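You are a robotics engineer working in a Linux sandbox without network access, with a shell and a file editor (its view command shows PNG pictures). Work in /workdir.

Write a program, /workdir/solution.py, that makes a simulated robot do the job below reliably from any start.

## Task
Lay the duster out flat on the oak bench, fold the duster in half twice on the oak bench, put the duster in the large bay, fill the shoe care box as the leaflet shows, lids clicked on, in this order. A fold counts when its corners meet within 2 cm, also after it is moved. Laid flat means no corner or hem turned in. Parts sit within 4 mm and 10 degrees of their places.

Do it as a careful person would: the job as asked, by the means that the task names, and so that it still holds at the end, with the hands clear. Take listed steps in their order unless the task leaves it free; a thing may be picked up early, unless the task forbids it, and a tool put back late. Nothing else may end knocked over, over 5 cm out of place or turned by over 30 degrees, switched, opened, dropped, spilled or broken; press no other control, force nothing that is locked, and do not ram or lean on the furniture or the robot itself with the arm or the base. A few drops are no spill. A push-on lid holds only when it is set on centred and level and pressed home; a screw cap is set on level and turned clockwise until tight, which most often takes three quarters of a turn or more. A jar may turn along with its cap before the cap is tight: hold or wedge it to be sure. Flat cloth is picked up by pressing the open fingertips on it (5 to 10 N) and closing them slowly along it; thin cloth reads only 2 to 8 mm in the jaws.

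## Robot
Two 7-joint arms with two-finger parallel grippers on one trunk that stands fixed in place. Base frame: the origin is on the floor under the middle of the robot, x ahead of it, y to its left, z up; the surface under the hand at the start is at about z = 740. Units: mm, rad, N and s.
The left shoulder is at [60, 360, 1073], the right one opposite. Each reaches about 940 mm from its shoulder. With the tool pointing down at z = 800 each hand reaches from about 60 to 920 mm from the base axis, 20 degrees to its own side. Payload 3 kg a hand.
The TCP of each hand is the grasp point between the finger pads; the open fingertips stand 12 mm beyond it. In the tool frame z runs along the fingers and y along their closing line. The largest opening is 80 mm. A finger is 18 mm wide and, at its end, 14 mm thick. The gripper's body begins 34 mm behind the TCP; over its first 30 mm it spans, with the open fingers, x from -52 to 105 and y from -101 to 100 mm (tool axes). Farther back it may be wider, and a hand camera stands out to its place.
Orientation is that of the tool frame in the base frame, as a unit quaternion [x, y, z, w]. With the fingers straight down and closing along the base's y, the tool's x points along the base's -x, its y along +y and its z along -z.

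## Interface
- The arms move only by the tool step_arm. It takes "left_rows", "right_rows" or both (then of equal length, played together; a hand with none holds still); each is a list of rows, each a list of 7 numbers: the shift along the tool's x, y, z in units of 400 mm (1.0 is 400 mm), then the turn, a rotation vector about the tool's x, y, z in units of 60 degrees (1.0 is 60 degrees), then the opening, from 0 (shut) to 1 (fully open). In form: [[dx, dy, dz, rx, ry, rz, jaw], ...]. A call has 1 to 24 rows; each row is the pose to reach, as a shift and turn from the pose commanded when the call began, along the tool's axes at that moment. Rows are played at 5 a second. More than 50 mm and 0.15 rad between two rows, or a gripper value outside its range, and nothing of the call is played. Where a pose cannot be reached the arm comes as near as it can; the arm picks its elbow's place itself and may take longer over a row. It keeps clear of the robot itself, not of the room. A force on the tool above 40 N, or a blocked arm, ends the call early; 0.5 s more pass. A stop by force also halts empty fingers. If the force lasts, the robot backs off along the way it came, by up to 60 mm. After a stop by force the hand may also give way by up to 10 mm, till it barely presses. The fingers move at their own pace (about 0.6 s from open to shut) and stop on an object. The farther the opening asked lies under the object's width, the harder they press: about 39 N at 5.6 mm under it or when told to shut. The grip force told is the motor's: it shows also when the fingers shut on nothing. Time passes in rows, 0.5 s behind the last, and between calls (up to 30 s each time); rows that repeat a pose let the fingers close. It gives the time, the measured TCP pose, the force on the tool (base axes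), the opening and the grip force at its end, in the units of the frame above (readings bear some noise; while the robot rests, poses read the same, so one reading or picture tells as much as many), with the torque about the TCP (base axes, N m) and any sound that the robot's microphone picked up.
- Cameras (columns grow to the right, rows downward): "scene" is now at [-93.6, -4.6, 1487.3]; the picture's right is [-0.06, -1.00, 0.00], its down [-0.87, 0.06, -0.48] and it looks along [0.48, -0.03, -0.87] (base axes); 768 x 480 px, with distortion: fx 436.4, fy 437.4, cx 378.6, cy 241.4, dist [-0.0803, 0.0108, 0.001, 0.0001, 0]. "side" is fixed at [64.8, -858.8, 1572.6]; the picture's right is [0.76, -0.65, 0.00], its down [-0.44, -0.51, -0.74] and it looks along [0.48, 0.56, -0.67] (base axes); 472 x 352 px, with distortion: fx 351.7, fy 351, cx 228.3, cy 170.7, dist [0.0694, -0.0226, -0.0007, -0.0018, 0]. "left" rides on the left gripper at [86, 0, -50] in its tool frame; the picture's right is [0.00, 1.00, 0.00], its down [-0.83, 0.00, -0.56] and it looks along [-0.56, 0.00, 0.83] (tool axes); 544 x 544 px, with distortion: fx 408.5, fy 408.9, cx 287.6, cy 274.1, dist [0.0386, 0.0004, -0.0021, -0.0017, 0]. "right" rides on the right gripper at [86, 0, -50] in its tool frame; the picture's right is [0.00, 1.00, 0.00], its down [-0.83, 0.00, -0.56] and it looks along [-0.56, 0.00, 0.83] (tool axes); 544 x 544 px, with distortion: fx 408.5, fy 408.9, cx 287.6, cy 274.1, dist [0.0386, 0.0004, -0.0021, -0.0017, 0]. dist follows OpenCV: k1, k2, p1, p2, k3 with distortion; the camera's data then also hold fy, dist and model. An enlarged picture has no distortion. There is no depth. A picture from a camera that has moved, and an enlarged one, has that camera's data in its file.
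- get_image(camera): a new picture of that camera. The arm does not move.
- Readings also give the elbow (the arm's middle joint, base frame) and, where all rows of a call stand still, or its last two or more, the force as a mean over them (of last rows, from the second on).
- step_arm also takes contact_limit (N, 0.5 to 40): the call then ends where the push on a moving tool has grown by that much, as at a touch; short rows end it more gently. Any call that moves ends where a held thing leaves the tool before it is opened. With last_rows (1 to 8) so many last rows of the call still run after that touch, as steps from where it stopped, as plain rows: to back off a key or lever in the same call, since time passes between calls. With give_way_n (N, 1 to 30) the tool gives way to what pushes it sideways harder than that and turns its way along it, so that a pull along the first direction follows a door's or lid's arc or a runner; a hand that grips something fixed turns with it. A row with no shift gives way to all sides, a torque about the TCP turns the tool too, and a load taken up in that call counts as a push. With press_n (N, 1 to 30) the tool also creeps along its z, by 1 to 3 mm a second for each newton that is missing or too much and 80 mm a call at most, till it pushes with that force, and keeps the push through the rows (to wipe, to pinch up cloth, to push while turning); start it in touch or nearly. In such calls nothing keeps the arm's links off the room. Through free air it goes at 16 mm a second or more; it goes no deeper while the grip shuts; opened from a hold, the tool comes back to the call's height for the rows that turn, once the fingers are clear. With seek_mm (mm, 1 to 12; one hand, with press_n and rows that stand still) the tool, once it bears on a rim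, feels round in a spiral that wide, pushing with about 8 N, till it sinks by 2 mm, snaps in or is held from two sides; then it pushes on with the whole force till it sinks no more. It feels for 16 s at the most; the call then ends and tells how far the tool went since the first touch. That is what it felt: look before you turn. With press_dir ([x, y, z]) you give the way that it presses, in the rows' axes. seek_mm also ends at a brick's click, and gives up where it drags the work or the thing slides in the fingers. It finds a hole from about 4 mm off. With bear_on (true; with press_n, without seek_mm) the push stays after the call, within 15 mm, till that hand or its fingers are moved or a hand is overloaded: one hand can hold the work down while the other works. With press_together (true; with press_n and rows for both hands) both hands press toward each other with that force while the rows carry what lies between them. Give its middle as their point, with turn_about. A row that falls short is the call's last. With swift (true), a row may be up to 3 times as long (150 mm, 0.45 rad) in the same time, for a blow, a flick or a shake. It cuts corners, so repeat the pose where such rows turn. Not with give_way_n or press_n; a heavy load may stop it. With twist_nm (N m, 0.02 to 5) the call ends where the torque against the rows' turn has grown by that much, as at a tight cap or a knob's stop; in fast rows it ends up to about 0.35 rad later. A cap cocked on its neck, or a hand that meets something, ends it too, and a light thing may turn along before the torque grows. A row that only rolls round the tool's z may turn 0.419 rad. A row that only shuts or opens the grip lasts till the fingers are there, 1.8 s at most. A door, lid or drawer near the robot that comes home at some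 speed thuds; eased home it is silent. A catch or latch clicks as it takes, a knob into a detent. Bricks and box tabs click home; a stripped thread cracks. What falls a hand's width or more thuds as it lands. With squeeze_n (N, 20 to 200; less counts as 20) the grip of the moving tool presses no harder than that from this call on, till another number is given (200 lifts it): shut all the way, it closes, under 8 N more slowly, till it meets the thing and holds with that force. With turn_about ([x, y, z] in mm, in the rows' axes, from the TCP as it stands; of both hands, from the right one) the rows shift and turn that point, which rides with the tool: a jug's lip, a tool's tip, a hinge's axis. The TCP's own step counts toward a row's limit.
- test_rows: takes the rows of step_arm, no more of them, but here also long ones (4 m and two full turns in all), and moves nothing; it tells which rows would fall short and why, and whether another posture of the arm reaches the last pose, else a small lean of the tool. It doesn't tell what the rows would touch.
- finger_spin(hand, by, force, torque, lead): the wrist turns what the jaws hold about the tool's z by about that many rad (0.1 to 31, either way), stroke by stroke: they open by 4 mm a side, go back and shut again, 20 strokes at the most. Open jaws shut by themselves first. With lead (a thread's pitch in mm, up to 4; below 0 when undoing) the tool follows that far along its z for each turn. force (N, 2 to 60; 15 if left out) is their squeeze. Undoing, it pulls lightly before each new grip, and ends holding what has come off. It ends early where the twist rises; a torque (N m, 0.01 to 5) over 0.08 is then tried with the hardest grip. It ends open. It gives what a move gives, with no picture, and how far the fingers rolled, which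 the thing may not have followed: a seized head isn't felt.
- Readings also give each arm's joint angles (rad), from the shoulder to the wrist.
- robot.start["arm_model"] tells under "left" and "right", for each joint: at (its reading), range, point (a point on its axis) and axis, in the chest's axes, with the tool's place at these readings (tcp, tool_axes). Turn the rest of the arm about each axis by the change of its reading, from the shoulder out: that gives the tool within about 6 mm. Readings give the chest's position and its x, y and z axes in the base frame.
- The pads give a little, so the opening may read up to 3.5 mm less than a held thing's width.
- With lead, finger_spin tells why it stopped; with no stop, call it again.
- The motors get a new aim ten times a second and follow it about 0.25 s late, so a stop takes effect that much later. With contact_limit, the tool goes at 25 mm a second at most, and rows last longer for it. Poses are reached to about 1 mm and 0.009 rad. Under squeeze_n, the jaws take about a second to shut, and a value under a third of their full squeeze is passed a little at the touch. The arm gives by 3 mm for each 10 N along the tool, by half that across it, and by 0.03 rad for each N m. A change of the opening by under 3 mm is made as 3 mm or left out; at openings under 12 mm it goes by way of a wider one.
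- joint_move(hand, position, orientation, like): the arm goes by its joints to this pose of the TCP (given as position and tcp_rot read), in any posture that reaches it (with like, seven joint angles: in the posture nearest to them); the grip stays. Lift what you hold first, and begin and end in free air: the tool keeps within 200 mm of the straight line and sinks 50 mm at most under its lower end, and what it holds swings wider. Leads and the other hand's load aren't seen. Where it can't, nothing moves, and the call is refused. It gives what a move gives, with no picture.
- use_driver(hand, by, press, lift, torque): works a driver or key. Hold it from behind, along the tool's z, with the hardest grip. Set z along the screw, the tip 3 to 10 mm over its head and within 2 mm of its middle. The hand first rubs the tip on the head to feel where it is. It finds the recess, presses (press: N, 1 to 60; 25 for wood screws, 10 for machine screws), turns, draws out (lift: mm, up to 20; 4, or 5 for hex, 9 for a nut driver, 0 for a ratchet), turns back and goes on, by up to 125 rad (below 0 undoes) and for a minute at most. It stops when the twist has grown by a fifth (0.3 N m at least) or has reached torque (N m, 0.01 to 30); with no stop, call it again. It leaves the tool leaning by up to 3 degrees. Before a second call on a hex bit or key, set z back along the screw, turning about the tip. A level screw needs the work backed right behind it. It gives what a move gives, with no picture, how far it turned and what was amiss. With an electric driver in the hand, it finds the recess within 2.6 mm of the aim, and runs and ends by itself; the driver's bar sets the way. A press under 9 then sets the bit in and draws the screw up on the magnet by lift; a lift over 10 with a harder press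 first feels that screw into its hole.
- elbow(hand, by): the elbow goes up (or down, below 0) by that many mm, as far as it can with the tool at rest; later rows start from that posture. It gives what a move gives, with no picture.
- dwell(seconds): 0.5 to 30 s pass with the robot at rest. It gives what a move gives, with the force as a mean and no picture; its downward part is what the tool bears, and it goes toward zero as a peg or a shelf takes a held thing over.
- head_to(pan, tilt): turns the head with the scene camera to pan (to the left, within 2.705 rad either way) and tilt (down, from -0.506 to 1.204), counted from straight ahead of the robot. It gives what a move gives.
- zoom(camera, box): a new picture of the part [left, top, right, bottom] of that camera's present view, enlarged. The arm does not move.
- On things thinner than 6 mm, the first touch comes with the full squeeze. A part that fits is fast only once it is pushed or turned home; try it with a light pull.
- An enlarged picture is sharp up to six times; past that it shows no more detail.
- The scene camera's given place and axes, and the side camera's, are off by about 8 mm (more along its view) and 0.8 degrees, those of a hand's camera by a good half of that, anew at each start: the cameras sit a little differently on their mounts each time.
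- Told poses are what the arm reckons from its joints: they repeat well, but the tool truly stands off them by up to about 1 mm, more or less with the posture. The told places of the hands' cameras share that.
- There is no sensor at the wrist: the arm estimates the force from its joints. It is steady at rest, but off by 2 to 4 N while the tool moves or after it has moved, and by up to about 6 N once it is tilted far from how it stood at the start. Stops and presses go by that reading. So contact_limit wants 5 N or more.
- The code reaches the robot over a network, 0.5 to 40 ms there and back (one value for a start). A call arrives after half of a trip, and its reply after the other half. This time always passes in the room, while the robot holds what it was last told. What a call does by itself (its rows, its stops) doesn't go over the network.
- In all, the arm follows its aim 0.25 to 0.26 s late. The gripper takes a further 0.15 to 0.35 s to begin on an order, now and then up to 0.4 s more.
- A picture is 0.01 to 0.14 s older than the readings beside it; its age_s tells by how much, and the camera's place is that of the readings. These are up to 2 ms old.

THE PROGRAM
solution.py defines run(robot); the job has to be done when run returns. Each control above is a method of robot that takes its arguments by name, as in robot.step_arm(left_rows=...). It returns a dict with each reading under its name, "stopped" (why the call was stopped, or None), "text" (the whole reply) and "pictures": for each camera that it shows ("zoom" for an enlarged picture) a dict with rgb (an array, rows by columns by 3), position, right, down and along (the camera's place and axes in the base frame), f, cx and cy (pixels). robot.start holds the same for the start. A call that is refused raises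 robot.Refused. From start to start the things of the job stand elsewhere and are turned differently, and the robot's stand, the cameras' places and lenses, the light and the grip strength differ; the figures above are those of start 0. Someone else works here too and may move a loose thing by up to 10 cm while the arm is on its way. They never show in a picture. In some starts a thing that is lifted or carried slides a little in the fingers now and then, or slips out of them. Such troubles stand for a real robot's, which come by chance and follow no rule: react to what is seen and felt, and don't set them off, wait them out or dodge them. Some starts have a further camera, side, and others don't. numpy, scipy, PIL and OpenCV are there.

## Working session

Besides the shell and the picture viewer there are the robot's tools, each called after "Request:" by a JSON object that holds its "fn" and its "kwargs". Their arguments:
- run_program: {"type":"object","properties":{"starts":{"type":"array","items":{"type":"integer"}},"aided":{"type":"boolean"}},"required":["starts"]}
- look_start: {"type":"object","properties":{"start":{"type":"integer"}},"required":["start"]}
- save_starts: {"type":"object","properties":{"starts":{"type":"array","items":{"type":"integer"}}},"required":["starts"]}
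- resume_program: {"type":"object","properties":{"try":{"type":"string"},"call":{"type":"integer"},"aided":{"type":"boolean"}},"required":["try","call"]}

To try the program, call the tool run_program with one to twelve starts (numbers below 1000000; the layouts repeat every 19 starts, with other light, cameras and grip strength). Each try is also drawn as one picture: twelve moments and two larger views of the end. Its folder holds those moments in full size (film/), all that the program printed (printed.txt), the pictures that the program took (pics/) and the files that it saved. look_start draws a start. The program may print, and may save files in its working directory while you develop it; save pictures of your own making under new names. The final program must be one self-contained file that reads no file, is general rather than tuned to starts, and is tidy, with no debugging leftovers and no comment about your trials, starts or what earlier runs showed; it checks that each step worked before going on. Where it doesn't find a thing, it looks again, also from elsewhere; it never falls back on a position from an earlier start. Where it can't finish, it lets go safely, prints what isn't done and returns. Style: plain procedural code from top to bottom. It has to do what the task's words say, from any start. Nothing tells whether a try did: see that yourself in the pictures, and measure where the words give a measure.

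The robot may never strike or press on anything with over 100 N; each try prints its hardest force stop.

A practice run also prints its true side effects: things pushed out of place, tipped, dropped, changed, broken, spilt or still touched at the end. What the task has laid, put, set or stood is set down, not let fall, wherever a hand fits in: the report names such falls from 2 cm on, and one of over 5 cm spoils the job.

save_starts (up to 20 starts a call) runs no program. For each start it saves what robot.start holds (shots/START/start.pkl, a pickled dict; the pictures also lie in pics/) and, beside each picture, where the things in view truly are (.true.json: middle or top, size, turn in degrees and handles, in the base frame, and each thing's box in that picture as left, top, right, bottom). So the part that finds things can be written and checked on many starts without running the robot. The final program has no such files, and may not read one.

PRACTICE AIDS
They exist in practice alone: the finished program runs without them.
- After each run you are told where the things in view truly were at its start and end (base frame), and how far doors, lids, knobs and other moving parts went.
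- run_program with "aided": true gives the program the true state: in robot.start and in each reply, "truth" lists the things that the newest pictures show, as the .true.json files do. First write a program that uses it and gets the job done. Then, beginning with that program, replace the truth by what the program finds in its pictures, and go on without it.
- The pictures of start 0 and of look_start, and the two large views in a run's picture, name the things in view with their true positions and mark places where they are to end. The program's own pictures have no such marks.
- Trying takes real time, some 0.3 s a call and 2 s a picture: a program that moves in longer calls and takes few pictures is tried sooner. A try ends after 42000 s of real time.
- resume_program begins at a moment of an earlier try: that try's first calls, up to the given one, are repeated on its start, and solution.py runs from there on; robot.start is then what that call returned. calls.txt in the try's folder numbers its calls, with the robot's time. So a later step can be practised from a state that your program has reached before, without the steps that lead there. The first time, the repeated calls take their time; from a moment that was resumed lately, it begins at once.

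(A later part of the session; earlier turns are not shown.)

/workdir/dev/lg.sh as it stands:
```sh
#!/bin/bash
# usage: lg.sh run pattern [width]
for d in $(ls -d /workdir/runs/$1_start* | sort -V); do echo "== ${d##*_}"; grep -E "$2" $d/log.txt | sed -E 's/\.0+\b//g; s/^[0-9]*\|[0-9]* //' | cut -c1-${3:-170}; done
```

```bash
cd /workdir; ls; dev/lg.sh 051 'VARIANT|FOLD1|touch|PIN|UP|STUCK|Error|OPEN' 120
```

```text
__pycache__
dev
pics
runs
shots
solution.py
src
start0
tmp
== start171
VARIANT sym 1 0
OPEN 0.99 [[579,149,741],[289,143,741],[289,-150,747],[580,-137,741]] [[297,294,290,294],5,1]
FOLD1 L[-16,3,15] R[-5,-1,3][741,741] [[147,296,145,296],4,-1]
touch [[754,6,-0.19],[753.8,8.7,-0.20]]
PIN l T[-1,2,27] 3[9,-8,1] open 2.5 z 755
PIN r T[0,-16,13] 3[8,-16,1] open 2.5 z 756
UP l T[0,2,95] 3[12,-5,69] open 2.3 z 823.2
UP r T[1,-15,82] 3[35,-22,3] open 2.2 z 825
== start172
VARIANT sym 2.5 0
OPEN 0.99 [[669,44,741],[377,29,741],[388,-264,748],[679,-242,741]] [[296,296,293,296],5,3]
FOLD1 L[-4,2,15] R[4,-3,0][741,741] [[135,294,151,300],8,3]
touch [[753.9,6.2,0.03],[754.3,5.4,-0.09]]
PIN l T[1,-17,20] 3[1,-17,5] open 2.4 z 758.2
PIN r T[-1,-15,26] 3[0,-15,2] open 3 z 755.3
UP l T[1,-17,89] 3[1,-17,74] open 2.4 z 827.3
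UP r T[-1,-15,96] 3[1,-15,71] open 3 z 824.7
== start173
VARIANT sym 4 0
OPEN 0.98 [[687,188,741],[394,188,741],[392,-105,749],[679,-99,741]] [[298,298,297,292],7,0]
FOLD1 L[1,-3,19] R[19,14,0][741,741] [[145,291,137,298],13,-2]
touch [[755,6.8,0.09],[754.6,8.6,0.41]]
PIN l T[2,-30,6] 3[6,-18,1] open 2.2 z 755
PIN r T[7,-37,12] 3[1,-20,13] open 2.2 z 762.8
UP l T[2,-31,75] 3[42,-23,1] open 2.2 z 824
UP r T[4,-39,79] 3[2,-21,82] open 2.2 z 831.6
== start174
VARIANT sym 2.5 10
OPEN 0.98 [[680,137,741],[389,140,741],[383,-154,747],[675,-147,741]] [[296,296,292,297],6,0]
FOLD1 L[-14,4,15] R[-6,-3,4][741,741] [[146,293,147,301],5,-2]
touch [[754.9,8.1,-0.03],[755.2,7.3,-0.06]]
PIN l T[0,-2,17] 3[0,-20,12] open 2.7 z 756.1
PIN r T[2,-16,2] 3[1,-17,1] open 3.8 z 756.2
UP l T[0,-2,86] 3[0,-19,83] open 2.6 z 824.8
UP r T[2,-16,70] 3[1,-17,69] open 3.8 z 823.9
== start175
VARIANT creep 3.5 0
OPEN 1 [[637,162,741],[343,170,741],[330,-122,747],[623,-124,741]] [[296,296,297,295],6,-2]
FOLD1 L[-14,4,15] R[2,2,3][741,741] [[145,297,152,296],9,-5]
touch [[754.3,7.4,-0.02],[753.7,7.5,0.11]]
PIN l T[1,-3,20] 3[-1,-17,2] open 3.2 z 755.4
PIN r T[2,-15,27] 3[4,-20,5] open 6.4 z 754.2
UP l T[1,-3,89] 3[-2,-17,71] open 3.2 z 824.6
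UP r T[2,-16,95] 3[3,-20,72] open 6 z 822.4
== start176
VARIANT creep 3.5 10
OPEN 0.99 [[627,183,741],[338,178,741],[339,-115,748],[631,-101,741]] [[297,294,288,296],6,1]
FOLD1 L[-12,1,14] R[-9,-6,5][741,741] [[144,296,148,298],4,0]
touch [[755,3.9,0.18],[755.5,6.8,0.11]]
PIN l T[1,-6,19] 3[2,-24,1] open 4.2 z 756.2
PIN r T[1,-12,11] 3[0,-20,7] open 3.8 z 758.1
UP l T[0,-6,89] 3[2,-23,70] open 4.2 z 826
UP r T[0,-12,79] 3[0,-20,76] open 3.8 z 826.1
== start177
VARIANT sym 1 0
OPEN 1 [[577,182,741],[287,184,741],[281,-110,748],[574,-102,741]] [[299,297,291,297],6,0]
FOLD1 L[-10,2,14] R[6,-1,0][741,741] [[143,295,152,298],8,-3]
touch [[754.5,3.8,-0.16],[754.7,7.4,0.10]]
PIN l T[0,-4,18] 3[0,-15,2] open 4.6 z 755.9
PIN r T[4,-28,4] 3[0,-16,3] open 2.3 z 755.8
UP l T[0,-5,87] 3[0,-15,71] open 4.6 z 825
UP r T[0,-28,72] 3[10,6,33] open 2.3 z 823.7
== start178
VARIANT sym 2.5 0
OPEN 0.77 [[596,144,741],[392,111,741],[285,-75,746],[570,-136,741]] None
STUCK the duster does not lie flat
== start180
VARIANT sym 4 0
OPEN 1 [[637,185,741],[342,184,741],[338,-108,747],[631,-103,741]] [[294,298,299,293],5,-1]
FOLD1 L[-16,4,18] R[-1,2,2][741,741] [[144,299,151,297],13,-4]
touch [[754.4,7.1,0.17],[754.5,7,0.29]]
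PIN l T[-1,-6,18] 3[-2,-18,1] open 2.8 z 754.9
PIN r T[1,-18,17] 3[0,-12,1] open 2.4 z 757.4
UP l T[0,-7,87] 3[-2,-19,70] open 2.8 z 823.7
UP r T[1,-18,85] 3[0,-12,69] open 2.4 z 824.8
== start182
VARIANT sym 2.5 10
OPEN 0.98 [[589,88,741],[295,91,741],[290,-202,746],[580,-198,741]] [[297,294,295,294],5,0]
FOLD1 L[-8,2,14] R[1,1,1][741,741] [[146,292,152,298],8,0]
touch [[755.8,6.9,0.09],[754.6,8.6,0.09]]
PIN l T[2,-17,5] 3[1,-17,1] open 4.9 z 756.6
PIN r T[1,-26,7] 3[0,-19,1] open 3 z 755.9
UP l T[1,-17,75] 3[1,-17,71] open 4.6 z 826.4
UP r T[2,-24,77] 3[0,-18,69] open 2.7 z 824.7
== start183
VARIANT creep 3.5 0
OPEN 0.99 [[572,29,744],[281,21,741],[283,-273,748],[576,-257,741]] [[296,297,292,295],6,1]
FOLD1 L[-8,-1,14] R[2,-5,0][742,741] [[147,298,155,297],6,2]
touch [[754,8.1,0.12],[755.2,9.9,0.19]]
PIN l T[2,-6,23] 3[2,-18,3] open 4.7 z 756.5
PIN r T[0,-21,3] 3[3,-20,1] open 2.4 z 755.3
UP l T[2,-5,92] 3[2,-17,72] open 4.7 z 825.8
UP r T[0,-21,73] 3[33,-28,1] open 2.4 z 824.9
== start186
VARIANT creep 3.5 10
OPEN 0.99 [[709,182,741],[419,174,741],[423,-120,748],[712,-101,741]] [[294,293,294,296],15,2]
STUCK the duster does not lie flat
```

```bash
cd /workdir; wc -l src/* dev/*.py; cat src/a_core.py
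```

```text
   197 src/a_core.py
   143 src/b_see.py
   252 src/c_find.py
   126 src/d_outline.py
   328 src/d_work.py
   130 src/e_parts.py
   160 dev/base.py
    51 dev/cl.py
    53 dev/cl2.py
    21 dev/e1.py
    22 dev/e10.py
    36 dev/e2.py
    20 dev/e3.py
    60 dev/e4.py
    75 dev/e5.py
    20 dev/e6.py
    52 dev/e7.py
    29 dev/e8.py
    41 dev/e9.py
    83 dev/hook.py
   114 dev/lib.py
    44 dev/mock.py
    15 dev/mont.py
    28 dev/off.py
    20 dev/pics.py
    18 dev/q.py
    25 dev/replay.py
    81 dev/see.py
    15 dev/stages.py
    13 dev/stub.py
    12 dev/sum.py
     7 dev/x1.py
    10 dev/x10.py
     9 dev/x11.py
    11 dev/x12.py
    14 dev/x13.py
     6 dev/x14.py
    14 dev/x2.py
    41 dev/x3.py
    26 dev/x4.py
    32 dev/x5.py
    28 dev/x6.py
    14 dev/x7.py
    34 dev/x8.py
    22 dev/x9.py
   133 dev/xc.py
   175 dev/xs.py
   102 dev/xt.py
    25 dev/xu.py
    11 dev/y1.py
    25 dev/y2.py
    29 dev/y3.py
  3052 total
"""Folds the duster, lays it in the shoe care box and fills the box as its leaflet shows.

Lengths are in mm in the robot's base frame, angles in degrees. A thing's pose is (x, y, z, yaw).
A hand's heading is the way it faces: its camera is behind, and its fingers close across that way.
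"""
from types import SimpleNamespace

import cv2
import numpy as np
from scipy import ndimage
from scipy.optimize import least_squares
from scipy.spatial.transform import Rotation as Rot

BENCH = 740.0
HANDS = ('left', 'right')
SIDE = {'left': 1, 'right': -1}
SHOULDER = {'left': np.array([60.0, 360.0, 1073.0]), 'right': np.array([60.0, -360.0, 1073.0])}
DOWN = Rot.from_quat([0, 1, 0, 0])
UP = np.array([0.0, 0.0, 1.0])
COLOURS = ('black', 'brown', 'cream')

now = SimpleNamespace()  # the robot, its last readings and what has been found so far


class Stuck(Exception):
    """A step that could not be done."""


# ---------------------------------------------------------------- geometry

def unit(degrees):
    return np.array([np.cos(np.radians(degrees)), np.sin(np.radians(degrees)), 0.0])


def bearing(v):
    return float(np.degrees(np.arctan2(v[1], v[0])))


def wrap(degrees, centre=0.0, span=360.0):
    return (degrees - centre + span / 2) % span - span / 2 + centre


def at(p, z):
    return np.array([p[0], p[1], z], float)


def apart(p, q):
    """Distance as seen from above."""
    return float(np.hypot(p[0] - q[0], p[1] - q[1]))


def facing(heading, pitch=0.0):
    """Tool pointing down; a positive pitch swings the fingers forward."""
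    return Rot.from_euler('ZY', [heading, -pitch], degrees=True) * DOWN


def placed(points, poses, shift=1):
    """Points of a thing's own frame in the base frame, for one pose or many."""
    poses = np.asarray(poses, float)[..., None, :]
    c, s = np.cos(np.radians(poses[..., 3])), np.sin(np.radians(poses[..., 3]))
    x, y, z = np.atleast_2d(np.asarray(points, float)).T
    return np.stack([c * x - s * y, s * x + c * y, z + 0 * c], -1) + shift * poses[..., :3]


def grid(pose, reach, steps):
    axes = [c + np.arange(-round(r / s), round(r / s) + 1) * s for c, r, s in zip(pose, reach, steps)]
    return np.stack(np.meshgrid(*axes, indexing='ij'), -1)


# ---------------------------------------------------------------- moving

def position(hand):
    return np.array(now.reading[hand + '_position'], float)


def rotation(hand):
    return Rot.from_quat(now.reading[hand + '_tcp_rot'])


def opening(hand):
    return now.reading[hand + '_opening']


def force(hand):
    return np.array(now.reading[hand + '_contact_force'], float)


def split(hand, turn):
    """A tool's rotation as its lean and its heading, the heading counted within the wrist's range."""
    turn = turn * DOWN.inv()
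    x, y, z, w = turn.as_quat()
    heading = np.radians(wrap(np.degrees(2 * np.arctan2(z, w)), -50 * SIDE[hand]))
    return np.r_[(turn * Rot.from_rotvec(-heading * UP)).as_rotvec()[:2], heading]


def joined(v):
    return Rot.from_rotvec([v[0], v[1], 0]) * Rot.from_rotvec(v[2] * UP) * DOWN


def play(paths, **options):
    """Plays each hand's list of (position, rotation, opening); tells whether all of it was played."""
    for i in range(0, len(next(iter(paths.values()))), 24):
        rows = {}
        for hand, path in paths.items():
            back = now.turn[hand].inv()
            rows[hand + '_rows'] = [
                [*(back.apply(p - position(hand)) / 400).tolist(),
                 *((back * turn).as_rotvec() / np.radians(60)).tolist(), float(np.clip(jaw / 80, 0, 1))]
                for p, turn, jaw in path[i:i + 24]]
        now.reading = now.robot.step_arm(**rows, **options)
        whole = not now.reading['stopped'] and 'out of reach' not in now.reading['text']
        for hand, path in paths.items():
            p, turn, now.jaw[hand] = path[i:i + 24][-1]
            astray = (rotation(hand).inv() * turn).magnitude() > (0.06 if 'press_n' in options else 0.02)
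            now.turn[hand] = turn if whole and not astray else rotation(hand)
            if (astray or np.linalg.norm(position(hand) - p) > 6) and not options: note('  miss', hand, position(hand) - p, (rotation(hand).inv() * turn).magnitude())
        if not whole:
            return False
    return True


def go(ways, step=45.0, **options):
    """Takes hands together through waypoints (position, rotation, opening); None keeps what was before."""
    paths = {hand: [] for hand in ways}
    last = {hand: (position(hand), now.turn[hand], now.jaw[hand]) for hand in ways}
    for stage in zip(*ways.values()):
        goal = {hand: tuple(old if new is None else new for old, new in zip(last[hand], point))
                for hand, point in zip(ways, stage)}
        begin, end = ({hand: np.r_[pose[hand][0], split(hand, pose[hand][1])] for hand in ways} for pose in (last, goal))
        rows = 1 + int(max(max(np.linalg.norm(d[:3]) / step, np.linalg.norm(d[3:]) / 0.14)
                           for d in (end[hand] - begin[hand] for hand in ways)))
        for hand in ways:
            paths[hand] += [(v[:3], joined(v[3:]), goal[hand][2]) for v in np.linspace(begin[hand], end[hand], rows + 1)[1:]]
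        last = goal
    return play(paths, **options)


def together(*stages):
    """Stages, each with a waypoint for every hand, as the hands' ways."""
    return {hand: [stage[hand] for stage in stages] for hand in stages[0]}


def move(hand, p=None, turn=None, jaw=None, **options):
    return go({hand: [(p, turn, jaw)]}, **options)


def stay(hands, rows, jaw=None, **options):
    """Keeps hands where they are for some rows."""
    return play({hand: [(position(hand), now.turn[hand], now.jaw[hand] if jaw is None else jaw)] * rows
                 for hand in hands}, **options)


def rise(hands, by, jaw=None):
    return go({hand: [(position(hand) + by * UP, None, jaw)] for hand in hands})


def untwist(hand, p=None, turn=None):
    """Takes an arm to a pose, or leaves its hand where it is, in the posture with the elbow on top."""
    p, turn = position(hand) if p is None else p, now.turn[hand] if turn is None else turn
    like = [0, 0, 0, 2.2, 0, 1, float(split(hand, turn)[2])]
    try:
        now.reading = now.robot.joint_move(hand=hand, position=np.asarray(p, float).tolist(),
                                           orientation=turn.as_quat().tolist(), like=like)
    except now.robot.Refused as refusal:
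        note('refused', refusal)
        return False
    now.turn[hand] = turn if (rotation(hand).inv() * turn).magnitude() < 0.02 else rotation(hand)
    note('untwisted', hand, now.reading[hand + '_joint angles'])
    return True


def travel(ways, step=45.0):
    """A move through free air that has to arrive; an arm that falls short goes on alone."""
    if go(ways, step):
        return
    if now.reading['stopped'] and max(np.linalg.norm(force(hand)) for hand in ways) > 15:
        raise Stuck('a hand ran into something')
    for hand, way in ways.items():
        p, turn, jaw = (next((point[i] for point in way[::-1] if point[i] is not None), None) for i in range(3))
        if not move(hand, p, turn, jaw) and not (untwist(hand) and move(hand, p, turn, jaw)):
            raise Stuck('the %s hand does not get where it should' % hand)


def leaned(hand, p, turn):
    """The rotation, tipped as far as the arm needs it to reach a place far from its shoulder."""
    way = at(np.subtract(p, SHOULDER[hand]), 0)
    out = np.arcsin(np.clip((np.linalg.norm(way) - 784) / 200, 0, 0.5))
    return Rot.from_rotvec(np.cross(way, UP) / np.linalg.norm(way) * out) * turn


def park(*hands):
    """Lifts hands and draws them aside, out of the head camera's view of the bench."""
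    travel({hand: [(at(position(hand), max(position(hand)[2], BENCH + 150)), None, None),
                   ([520, 380 * SIDE[hand], BENCH + 340], facing(0), None)] for hand in hands})
    for hand in hands:
        if abs(now.reading[hand + '_joint angles'][2]) > 0.6:
            untwist(hand)
```

```bash
cd /workdir; cat src/d_work.py
```

```text
# ---------------------------------------------------------------- handling the duster

def has_cloth(hand):
    return now.jaw[hand] == 0 and opening(hand) > 0.6


def carry(ways, step=45.0):
    """A move with cloth in the hands."""
    go(ways, step)
    if any(not has_cloth(hand) or np.linalg.norm(position(hand) - way[-1][0]) > 15 for hand, way in ways.items()):
        raise Stuck('the duster slipped or caught')


def rolled(turn, way, degrees):
    """The rotation with the finger on the side of a bearing raised."""
    return Rot.from_rotvec(np.radians(degrees) * unit(way + 90)) * turn


def drawn_back(p, turn):
    """The rotation, tipped so that the wrist stays clear of the trunk."""
    return Rot.from_rotvec([0, np.arcsin(np.clip((380 - p[0]) / 210, 0, 0.65)), 0]) * turn


def touch_down(grips, jaw, height):
    travel({hand: [(at(p, BENCH + 60), leaned(hand, p, turn), jaw)] for hand, (p, turn) in grips.items()})
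    go({hand: [(at(p, BENCH + height), None, None)] for hand, (p, _) in grips.items()}, step=25)


def pinched(hands, thickest):
    """Whether all these hands have a hem; if not, they let go again."""
    if any(now.reading[hand + '_gripper_force'] < 25 for hand in hands):
        stay(hands, 2, 0, squeeze_n=60)
    note('pinched', [(hand, position(hand), opening(hand)) for hand in hands])
    if all(0.6 < opening(hand) < thickest for hand in hands):
        return rise(hands, 4)
    let_fall(hands, 40)
    return False


def pinch(grips):
    """Presses the open fingertips on the cloth and closes them along it."""
    touch_down(grips, 40, 16)
    play({hand: [(position(hand), now.turn[hand], jaw) for jaw in (40, 40, 40, 0)] for hand in grips},
         press_n=7, squeeze_n=60)
    return pinched(list(grips), 14)


def pinch_from_outside(grips, way):
    """Pinches two layers without shifting them: the finger on the cloth stands still, the other one comes in."""
    touch_down(grips, 44, 19)
    start = {hand: position(hand) for hand in grips}
    steps = [(44, 0)] * 2 + [(jaw, 44 - jaw - lag) for jaw in np.linspace(44, 12, 7) for lag in (16 / 3, 0)][1:]
    steps += [(0, 32)] * 2
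    while steps:
        if play({hand: [(at(start[hand] - 0.55 * shift * unit(way), position(hand)[2]), now.turn[hand], jaw)
                        for jaw, shift in steps] for hand in grips}, press_n=7, squeeze_n=60):
            break
        steps = [step for step in steps[1:] if step[0] < max(opening(hand) for hand in grips) - 1][:-1]
    return pinched(list(grips), 14)


def let_fall(hands, jaw, wipe=np.zeros(3), lift=100):
    """Opens the fingers on the bench, strokes the hem down if told to, and rises."""
    play({hand: [(position(hand), now.turn[hand], jaw)] * 2
          + [(position(hand) + wipe * t, now.turn[hand], jaw) for t in (0.2, 0.4, 0.6, 0.8, 1) if wipe.any()]
          + [(position(hand) + wipe + lift * t * UP, now.turn[hand], jaw) for t in (0.2, 0.6, 1)] for hand in hands})


def work_place():
    """The middle of the far hem of a duster that is spread between the box and the tray."""
    right, left = placed(BOX_RIM[:, :3], now.box)[:, 1].max() + 165, now.tray[:, 1].min() - 180
    x = min(now.edge + 305, max(660, now.edge + 285), now.leaflet[0] - 100)
    return np.array([x, min(max(40, right), left), BENCH])


def raised_tip(hand, first, tip):
    """A tip of the outline in a first picture, found again by a hand's camera and placed at its true height."""
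    pic = picture(hand)
    note_keep(hand[0], pic)
    rim = outline(pic, tip.at, 110)
    best, least = tip, 7.0
    for other in tips(rim) if rim is not None else []:
        slopes = [(view['at'] - t.at) / (view['at'][2] - t.at[2]) for view, t in ((first, tip), (pic, other))]
        gap, closing = other.at - tip.at, slopes[0] - slopes[1]
        height = np.clip(gap @ closing / (closing @ closing + 0.02), 0, 25)
        miss = np.linalg.norm(gap - height * closing)
        if miss < least and abs(wrap(other.inward - tip.inward)) < 40:
            other.at = other.at + height * slopes[1]
            other.inward += wrap(tip.inward - other.inward) / 2
            best, least = other, miss
    note_corner('tip %s %s' % (_fmt([least, best.inward, *best.hems]), _fmt([tip.flaw, tip.inward])), best.at)
    return best


def take_corner(hand, way, across):
    """Pinches the corner that sticks out farthest along a bearing: across its first hem, or else by its point."""
    for deeper in (0, 2, 4, 0):
        pic, rim = look_at_duster()
        found = [tip for tip in tips(rim) if tip.flaw < 6] or tips(rim)
        if not found:
            break
        tip = max(found, key=lambda tip: tip.at @ unit(way) - 5 * tip.flaw)
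        turn = leaned(hand, tip.at, facing(tip.inward + (-45 if across else 90)))
        travel({hand: [(at(tip.at, BENCH + 160), turn, 40)]})
        travel({hand: [(at(tip.at, BENCH + 105), None, None)]})
        tip = raised_tip(hand, pic, tip)
        if across:
            heading = tip.hems[0] - 8
            if pinch({hand: (tip.at + 14 * unit(heading) + (11 + deeper) * unit(heading + 90), facing(heading))}):
                return
        elif pinch({hand: (tip.at + (11 + deeper) * unit(tip.inward), facing(tip.inward + 90))}):
            return
        park(hand)
    raise Stuck('no corner of the duster could be picked up')


def lay_out(headings):
    """Hangs the duster from two corners, pulls their hem taut and draws it over the bench's edge onto the bench."""
    far, y, _ = work_place()

    def held_at(x, half, z):
        return {hand: (p, drawn_back(p, facing(headings[hand])), None)
                for hand in HANDS for p in [np.array([x, y + SIDE[hand] * half, BENCH + z])]}

    x = now.edge + 130
    carry(together({hand: (position(hand) + 120 * UP, None, None) for hand in HANDS},
                   held_at(x, 92, 355), held_at(x, 107, 355)), 38)
    go(together(held_at(x, 146, 355)), step=10, contact_limit=7)
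    half = apart(position('left'), position('right')) / 2 - 3
    note('span', 2 * half + 6)
    way = [(now.edge - 25, 355), (now.edge - 25, 245), (now.edge + 30, 160), (now.edge + 110, 90), (far - 60, 55), (far, 22)]
    carry(together(*(held_at(x, half, z) for x, z in way)), 32)
    let_fall(HANDS, 36)
    now.duster = np.array([far - 135, y, BENCH])


def smooth_corner(hand, way):
    """Presses down the ridge that a hand has left beneath it in a hem which faces along a bearing."""
    p, out = at(position(hand), BENCH), unit(way)
    go({hand: [(p + 11 * out + z * UP, None, 0) for z in (50, 30)]})
    go({hand: [(p + 5 * out + 24 * UP, None, None), (p + out + 14 * UP, None, None)]}, step=4)
    stay([hand], 3, press_n=6)
    move(hand, p + 110 * UP, jaw=60)


def spread_duster():
    """Lays the duster out flat and gives its outline."""
    take_corner('left', -45, across=False)
    p = position('left')
    carry({'left': [(p + 70 * UP, None, None), (at(p + [30, 155, 0], BENCH + 110), facing(-70), None)]}, 35)
    take_corner('right', -105, across=True)
    lay_out({'left': 68, 'right': 65})
    smooth_corner('right', -25)
    park(*HANDS)
    flat = folded_as(DUSTER, DUSTER, 2)
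    if flat is None:
        raise Stuck('the duster does not lie flat')
    return flat


def fold_forward(flat):
    """Folds the near half onto the far one and gives the strip's outline."""
    near_right, far_right, far_left, near_left = flat.corners
    way = bearing(near_left - near_right) - 90
    corners, ahead = {'left': near_left, 'right': near_right}, unit(way)
    inward = {hand: way - 90 * SIDE[hand] for hand in HANDS}
    for deeper in (0, 1, 2):
        travel({hand: [(at(p + 25 * ahead, BENCH + 140), facing(inward[hand]), 40)] for hand, p in corners.items()})
        corners = {hand: corner_seen(hand, p, (way, inward[hand])) for hand, p in corners.items()}
        if any(p is None for p in corners.values()):
            raise Stuck('the duster is not where it was')
        if pinch({hand: (p + (12 + deeper) * ahead + 15 * unit(inward[hand]), facing(inward[hand]))
                  for hand, p in corners.items()}):
            break
    else:
        raise Stuck("the duster's hem could not be picked up")

    def arc(corners, share):
        middle, across = (corners['left'] + corners['right']) / 2, unit(bearing(corners['left'] - corners['right']))
        ends = {hand: middle + SIDE[hand] * half * across - 25 * unit(bearing(across) - 90) for hand in HANDS}
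        return {hand: [(at(start[hand] * (1 - t) + end * t, BENCH + 15 + 6 * t + 105 * abs(np.sin(np.pi * t)) ** 0.9), None, None)
                       for t in share] for hand, end in ends.items()}

    # The pinch has drawn the whole duster nearer, so its far corners are looked at again on the way.
    start = {hand: position(hand) for hand in HANDS}
    half = apart(*start.values()) / 2 + 1.5
    corners = {'left': far_left - 17 * ahead, 'right': far_right - 17 * ahead}
    carry(arc(corners, np.arange(1, 12) / 16))
    for hand, p in corners.items():
        seen = corner_seen(hand, p, (way + 180, inward[hand]), 3, 35)
        note('guess', hand, None if seen is None else p - seen)
        corners[hand] = p if seen is None else seen
    carry(arc(corners, np.arange(12, 17) / 16))
    let_fall(HANDS, 36, 50 * ahead - 2 * UP)
    park(*HANDS)
    now.duster = now.duster + 55 * ahead
    strip = folded_as(DUSTER / 2 - 2, DUSTER, 4)
    if strip is None:
        raise Stuck('the first fold is not even')
    return strip


def fold_back(strip, hemmed):
    """Lifts the strip by its far end, lays half of it backwards, puts that end on the other and gives the outline."""
    way, folded, side = strip.yaw, HANDS[hemmed == 'left'], SIDE[hemmed]
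    corners = {'right': strip.corners[1], 'left': strip.corners[2]}
    pitch, gap, d = (({hemmed: 10, folded: 10}, 105, 22), ({folded: 28, hemmed: 5}, 91, 20))[variant() // 2 % 2]
    turns = {hand: facing(way - 90 * SIDE[hand], pitch[hand]) for hand in HANDS}
    for deeper in (0, 2, 4):
        middle = (corners['left'] + corners['right']) / 2
        travel({hand: [(at(middle + 56 * unit(way + 90 * SIDE[hand]) - 12 * unit(way), BENCH + 140), turns[hand], 44)]
                for hand in HANDS})
        corners = {hand: corner_seen(hand, p, (way + 180, way - 90 * SIDE[hand])) for hand, p in corners.items()}
        if any(p is None for p in corners.values()):
            raise Stuck('the duster is not where it was')
        width = apart(*corners.values())
        margin = {hemmed: min(d, width - gap - 7)}
        margin[folded] = width - gap - margin[hemmed]
        note('width', width)
        if pinch_from_outside({hand: (p - (14 + deeper) * unit(way) + margin[hand] * unit(way - 90 * SIDE[hand]),
                                      rolled(turns[hand], way, 2)) for hand, p in corners.items()}, way):
            break
    else:
        raise Stuck("the duster's end could not be picked up")
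    note_hand(hemmed, 'pinched2'); note_hand(folded, '')
    half = apart(position('left'), position('right')) / 2 - 1

    def held_at(middle, z, way=0.0):
        return {hand: (p, drawn_back(p, facing(way - 90 * SIDE[hand], pitch[hand])), None)
                for hand in HANDS for p in [at(middle + half * unit(way + 90 * SIDE[hand]), BENCH + z)]}

    middle, top, ahead = (position('left') + position('right')) / 2, work_place() + [20, 0, 0], unit(0)
    carry(together(held_at(middle, 90, way), held_at(middle - 70 * ahead, 210, way),
                   held_at(middle - 70 * ahead, 305, way), *[held_at(top, 305)] * 5), 35)
    note('hang', opening(folded), opening(hemmed))
    way = [(0, 290), (60, 260), (130, 205), (200, 150), (245, 125), (190, 122), (140, 108), (115, 101)]
    carry(together(*(held_at(top - back * ahead, z) for back, z in way)), 25)
    guess = top + [-35, side * (half + margin[hemmed]), 0]
    free = corner_seen(hemmed, guess, (-90 * side, 180))
    note('guess', free is not None and guess - free)
    if free is None:
        note_hand(hemmed, 'nofree'); note_cloth('nofree')
        raise Stuck("the duster's free end does not lie straight")
    middle, end = (position('left') + position('right')) / 2, free + [-14, -side * (margin[hemmed] - 2 + half), 0]
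    carry(together(*(held_at(middle * (1 - t) + end * t, 24 + 77 * np.cos(np.pi / 2 * t) ** 0.9)
                     for t in np.linspace(0, 0.9999, 8)[1:])))
    note_hand(hemmed, 'landed2')
    let_fall(HANDS, 36, lift=55)
    stay(HANDS, 1, 0)
    go({hand: [(at(position(hand) - 2 * ahead, BENCH + 52), None, None), (at(position(hand) + 7 * ahead, BENCH + 34), None, None)]
        for hand in HANDS}, step=20)
    go({hand: [(at(position(hand), BENCH + 20), None, None)] for hand in HANDS}, step=8)
    stay(HANDS, 3, press_n=7)
    note('pressed', position(hemmed) - free, [opening(hand) for hand in HANDS])
    go({hand: [(position(hand) + 60 * UP, None, None), (position(hand) + [0, 30 * SIDE[hand], 90], None, 80)] for hand in HANDS})
    park(*HANDS)
    now.duster = free + [-70, -70 * side, 0]
    packet = folded_as(DUSTER / 2, DUSTER / 2 + 2, 8)
    if packet is None:
        raise Stuck('the second fold is not even')
    return packet


def slide_duster(hand, shape, goal, heading, turn):
    """Slides and turns the folded duster on the bench under two fingertips."""
    travel({hand: [(at(shape.middle, BENCH + 110), facing(heading), 80)]})
    move(hand, at(shape.middle, BENCH + 25), step=30)
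    p, rows = position(hand), min(20, int(max(abs(turn) / 6, apart(shape.middle, goal) / 18)) + 2)
    play({hand: [(p + at(goal - shape.middle, 0) * t, facing(heading + turn * min(1, t / 0.85)), 80)
                 for t in np.r_[0, 0, np.linspace(0, 1, rows + 1)]]}, press_n=6)
    rise([hand], 70)
    park(hand)
    now.duster = goal


def turn_strip(strip, hemmed):
    hand = HANDS[hemmed == 'left']
    slide_duster(hand, strip, work_place() - [125, 0, 0], strip.yaw, 90 * SIDE[hemmed] - strip.yaw)
    strip = folded_as(DUSTER, DUSTER / 2 - 2, 4)
    if strip is None:
        raise Stuck('the first fold has come apart')
    return strip


def stow_duster(packet):
    """Slides the folded duster beside the bay, its fold toward it, and draws it in over the wall by that fold."""
    look_at_bench()
    bay, yaw = placed(BAY, now.box)[0], now.box[3]
    slant = next((s for s in range(0, 20) if (bay + 222 * unit(yaw + s + 90))[0] + 76 * np.abs(unit(yaw + s)).sum()
                  < now.leaflet[0] - 12), 20)
    start, facing_way = bay + 222 * unit(yaw + slant + 90), yaw + slant + 90
    note('slant', slant, start)
    for _ in range(3):
        if apart(packet.middle, start) < 12 and abs(facing_way - packet.yaw) < 7:
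            break
        slide_duster('right', packet, start, 25 - (facing_way - packet.yaw) / 2, facing_way - packet.yaw)
        packet = folded_as(DUSTER / 2, DUSTER / 2 + 2, 8, facing_way)
        if packet is None:
            raise Stuck('the folded duster has come apart')

    fold, way = (packet.corners[0] + packet.corners[3]) / 2, packet.yaw
    for deeper in (0, 2, 4):
        travel({'right': [(at(fold, BENCH + 120), facing(way - 90), 30)]})
        pic = picture('right')
        note_keep('r', pic)
        rim = outline(pic, fold, 110, 8)
        line = None if rim is None else hem(rim, fold, way + 90, -45, 45)
        if line is None:
            raise Stuck('the duster is not where it was')
        note('spine', crossing(line, (fold, unit(way))) - fold, bearing(line[1]) - way - 90)
        fold = crossing(line, (fold, unit(way)))
        touch_down({'right': (fold + (8 + deeper) * unit(way), rolled(facing(way - 90), way + 180, 3))}, 30, 20 - deeper / 2)
        stay(['right'], 2, 0, squeeze_n=60)
        if pinched(['right'], 14):
            break
    else:
        raise Stuck('the folded duster could not be picked up')
    way = [(105, 75, 1), (50, 75, 1), (5, 57, 0.7), (-46, 41, 0.3), (-66, 29, 0)]
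    carry({'right': [(at(position('right') - 10 * unit(facing_way), BENCH + 50), facing(yaw + slant), None)]
           + [(at(bay + y * unit(yaw + slant * share + 90), BENCH + z), facing(yaw + slant * share), None)
              for y, z, share in way]}, 22)
    let_fall(['right'], 30)
    park('right')
    now.duster = bay
    packet = folded_as(DUSTER / 2, DUSTER / 2 + 2, 14, yaw + 90)
    note('in bay', packet and placed(packet.corners - bay, [0, 0, 0, -yaw])[:, :2])
```

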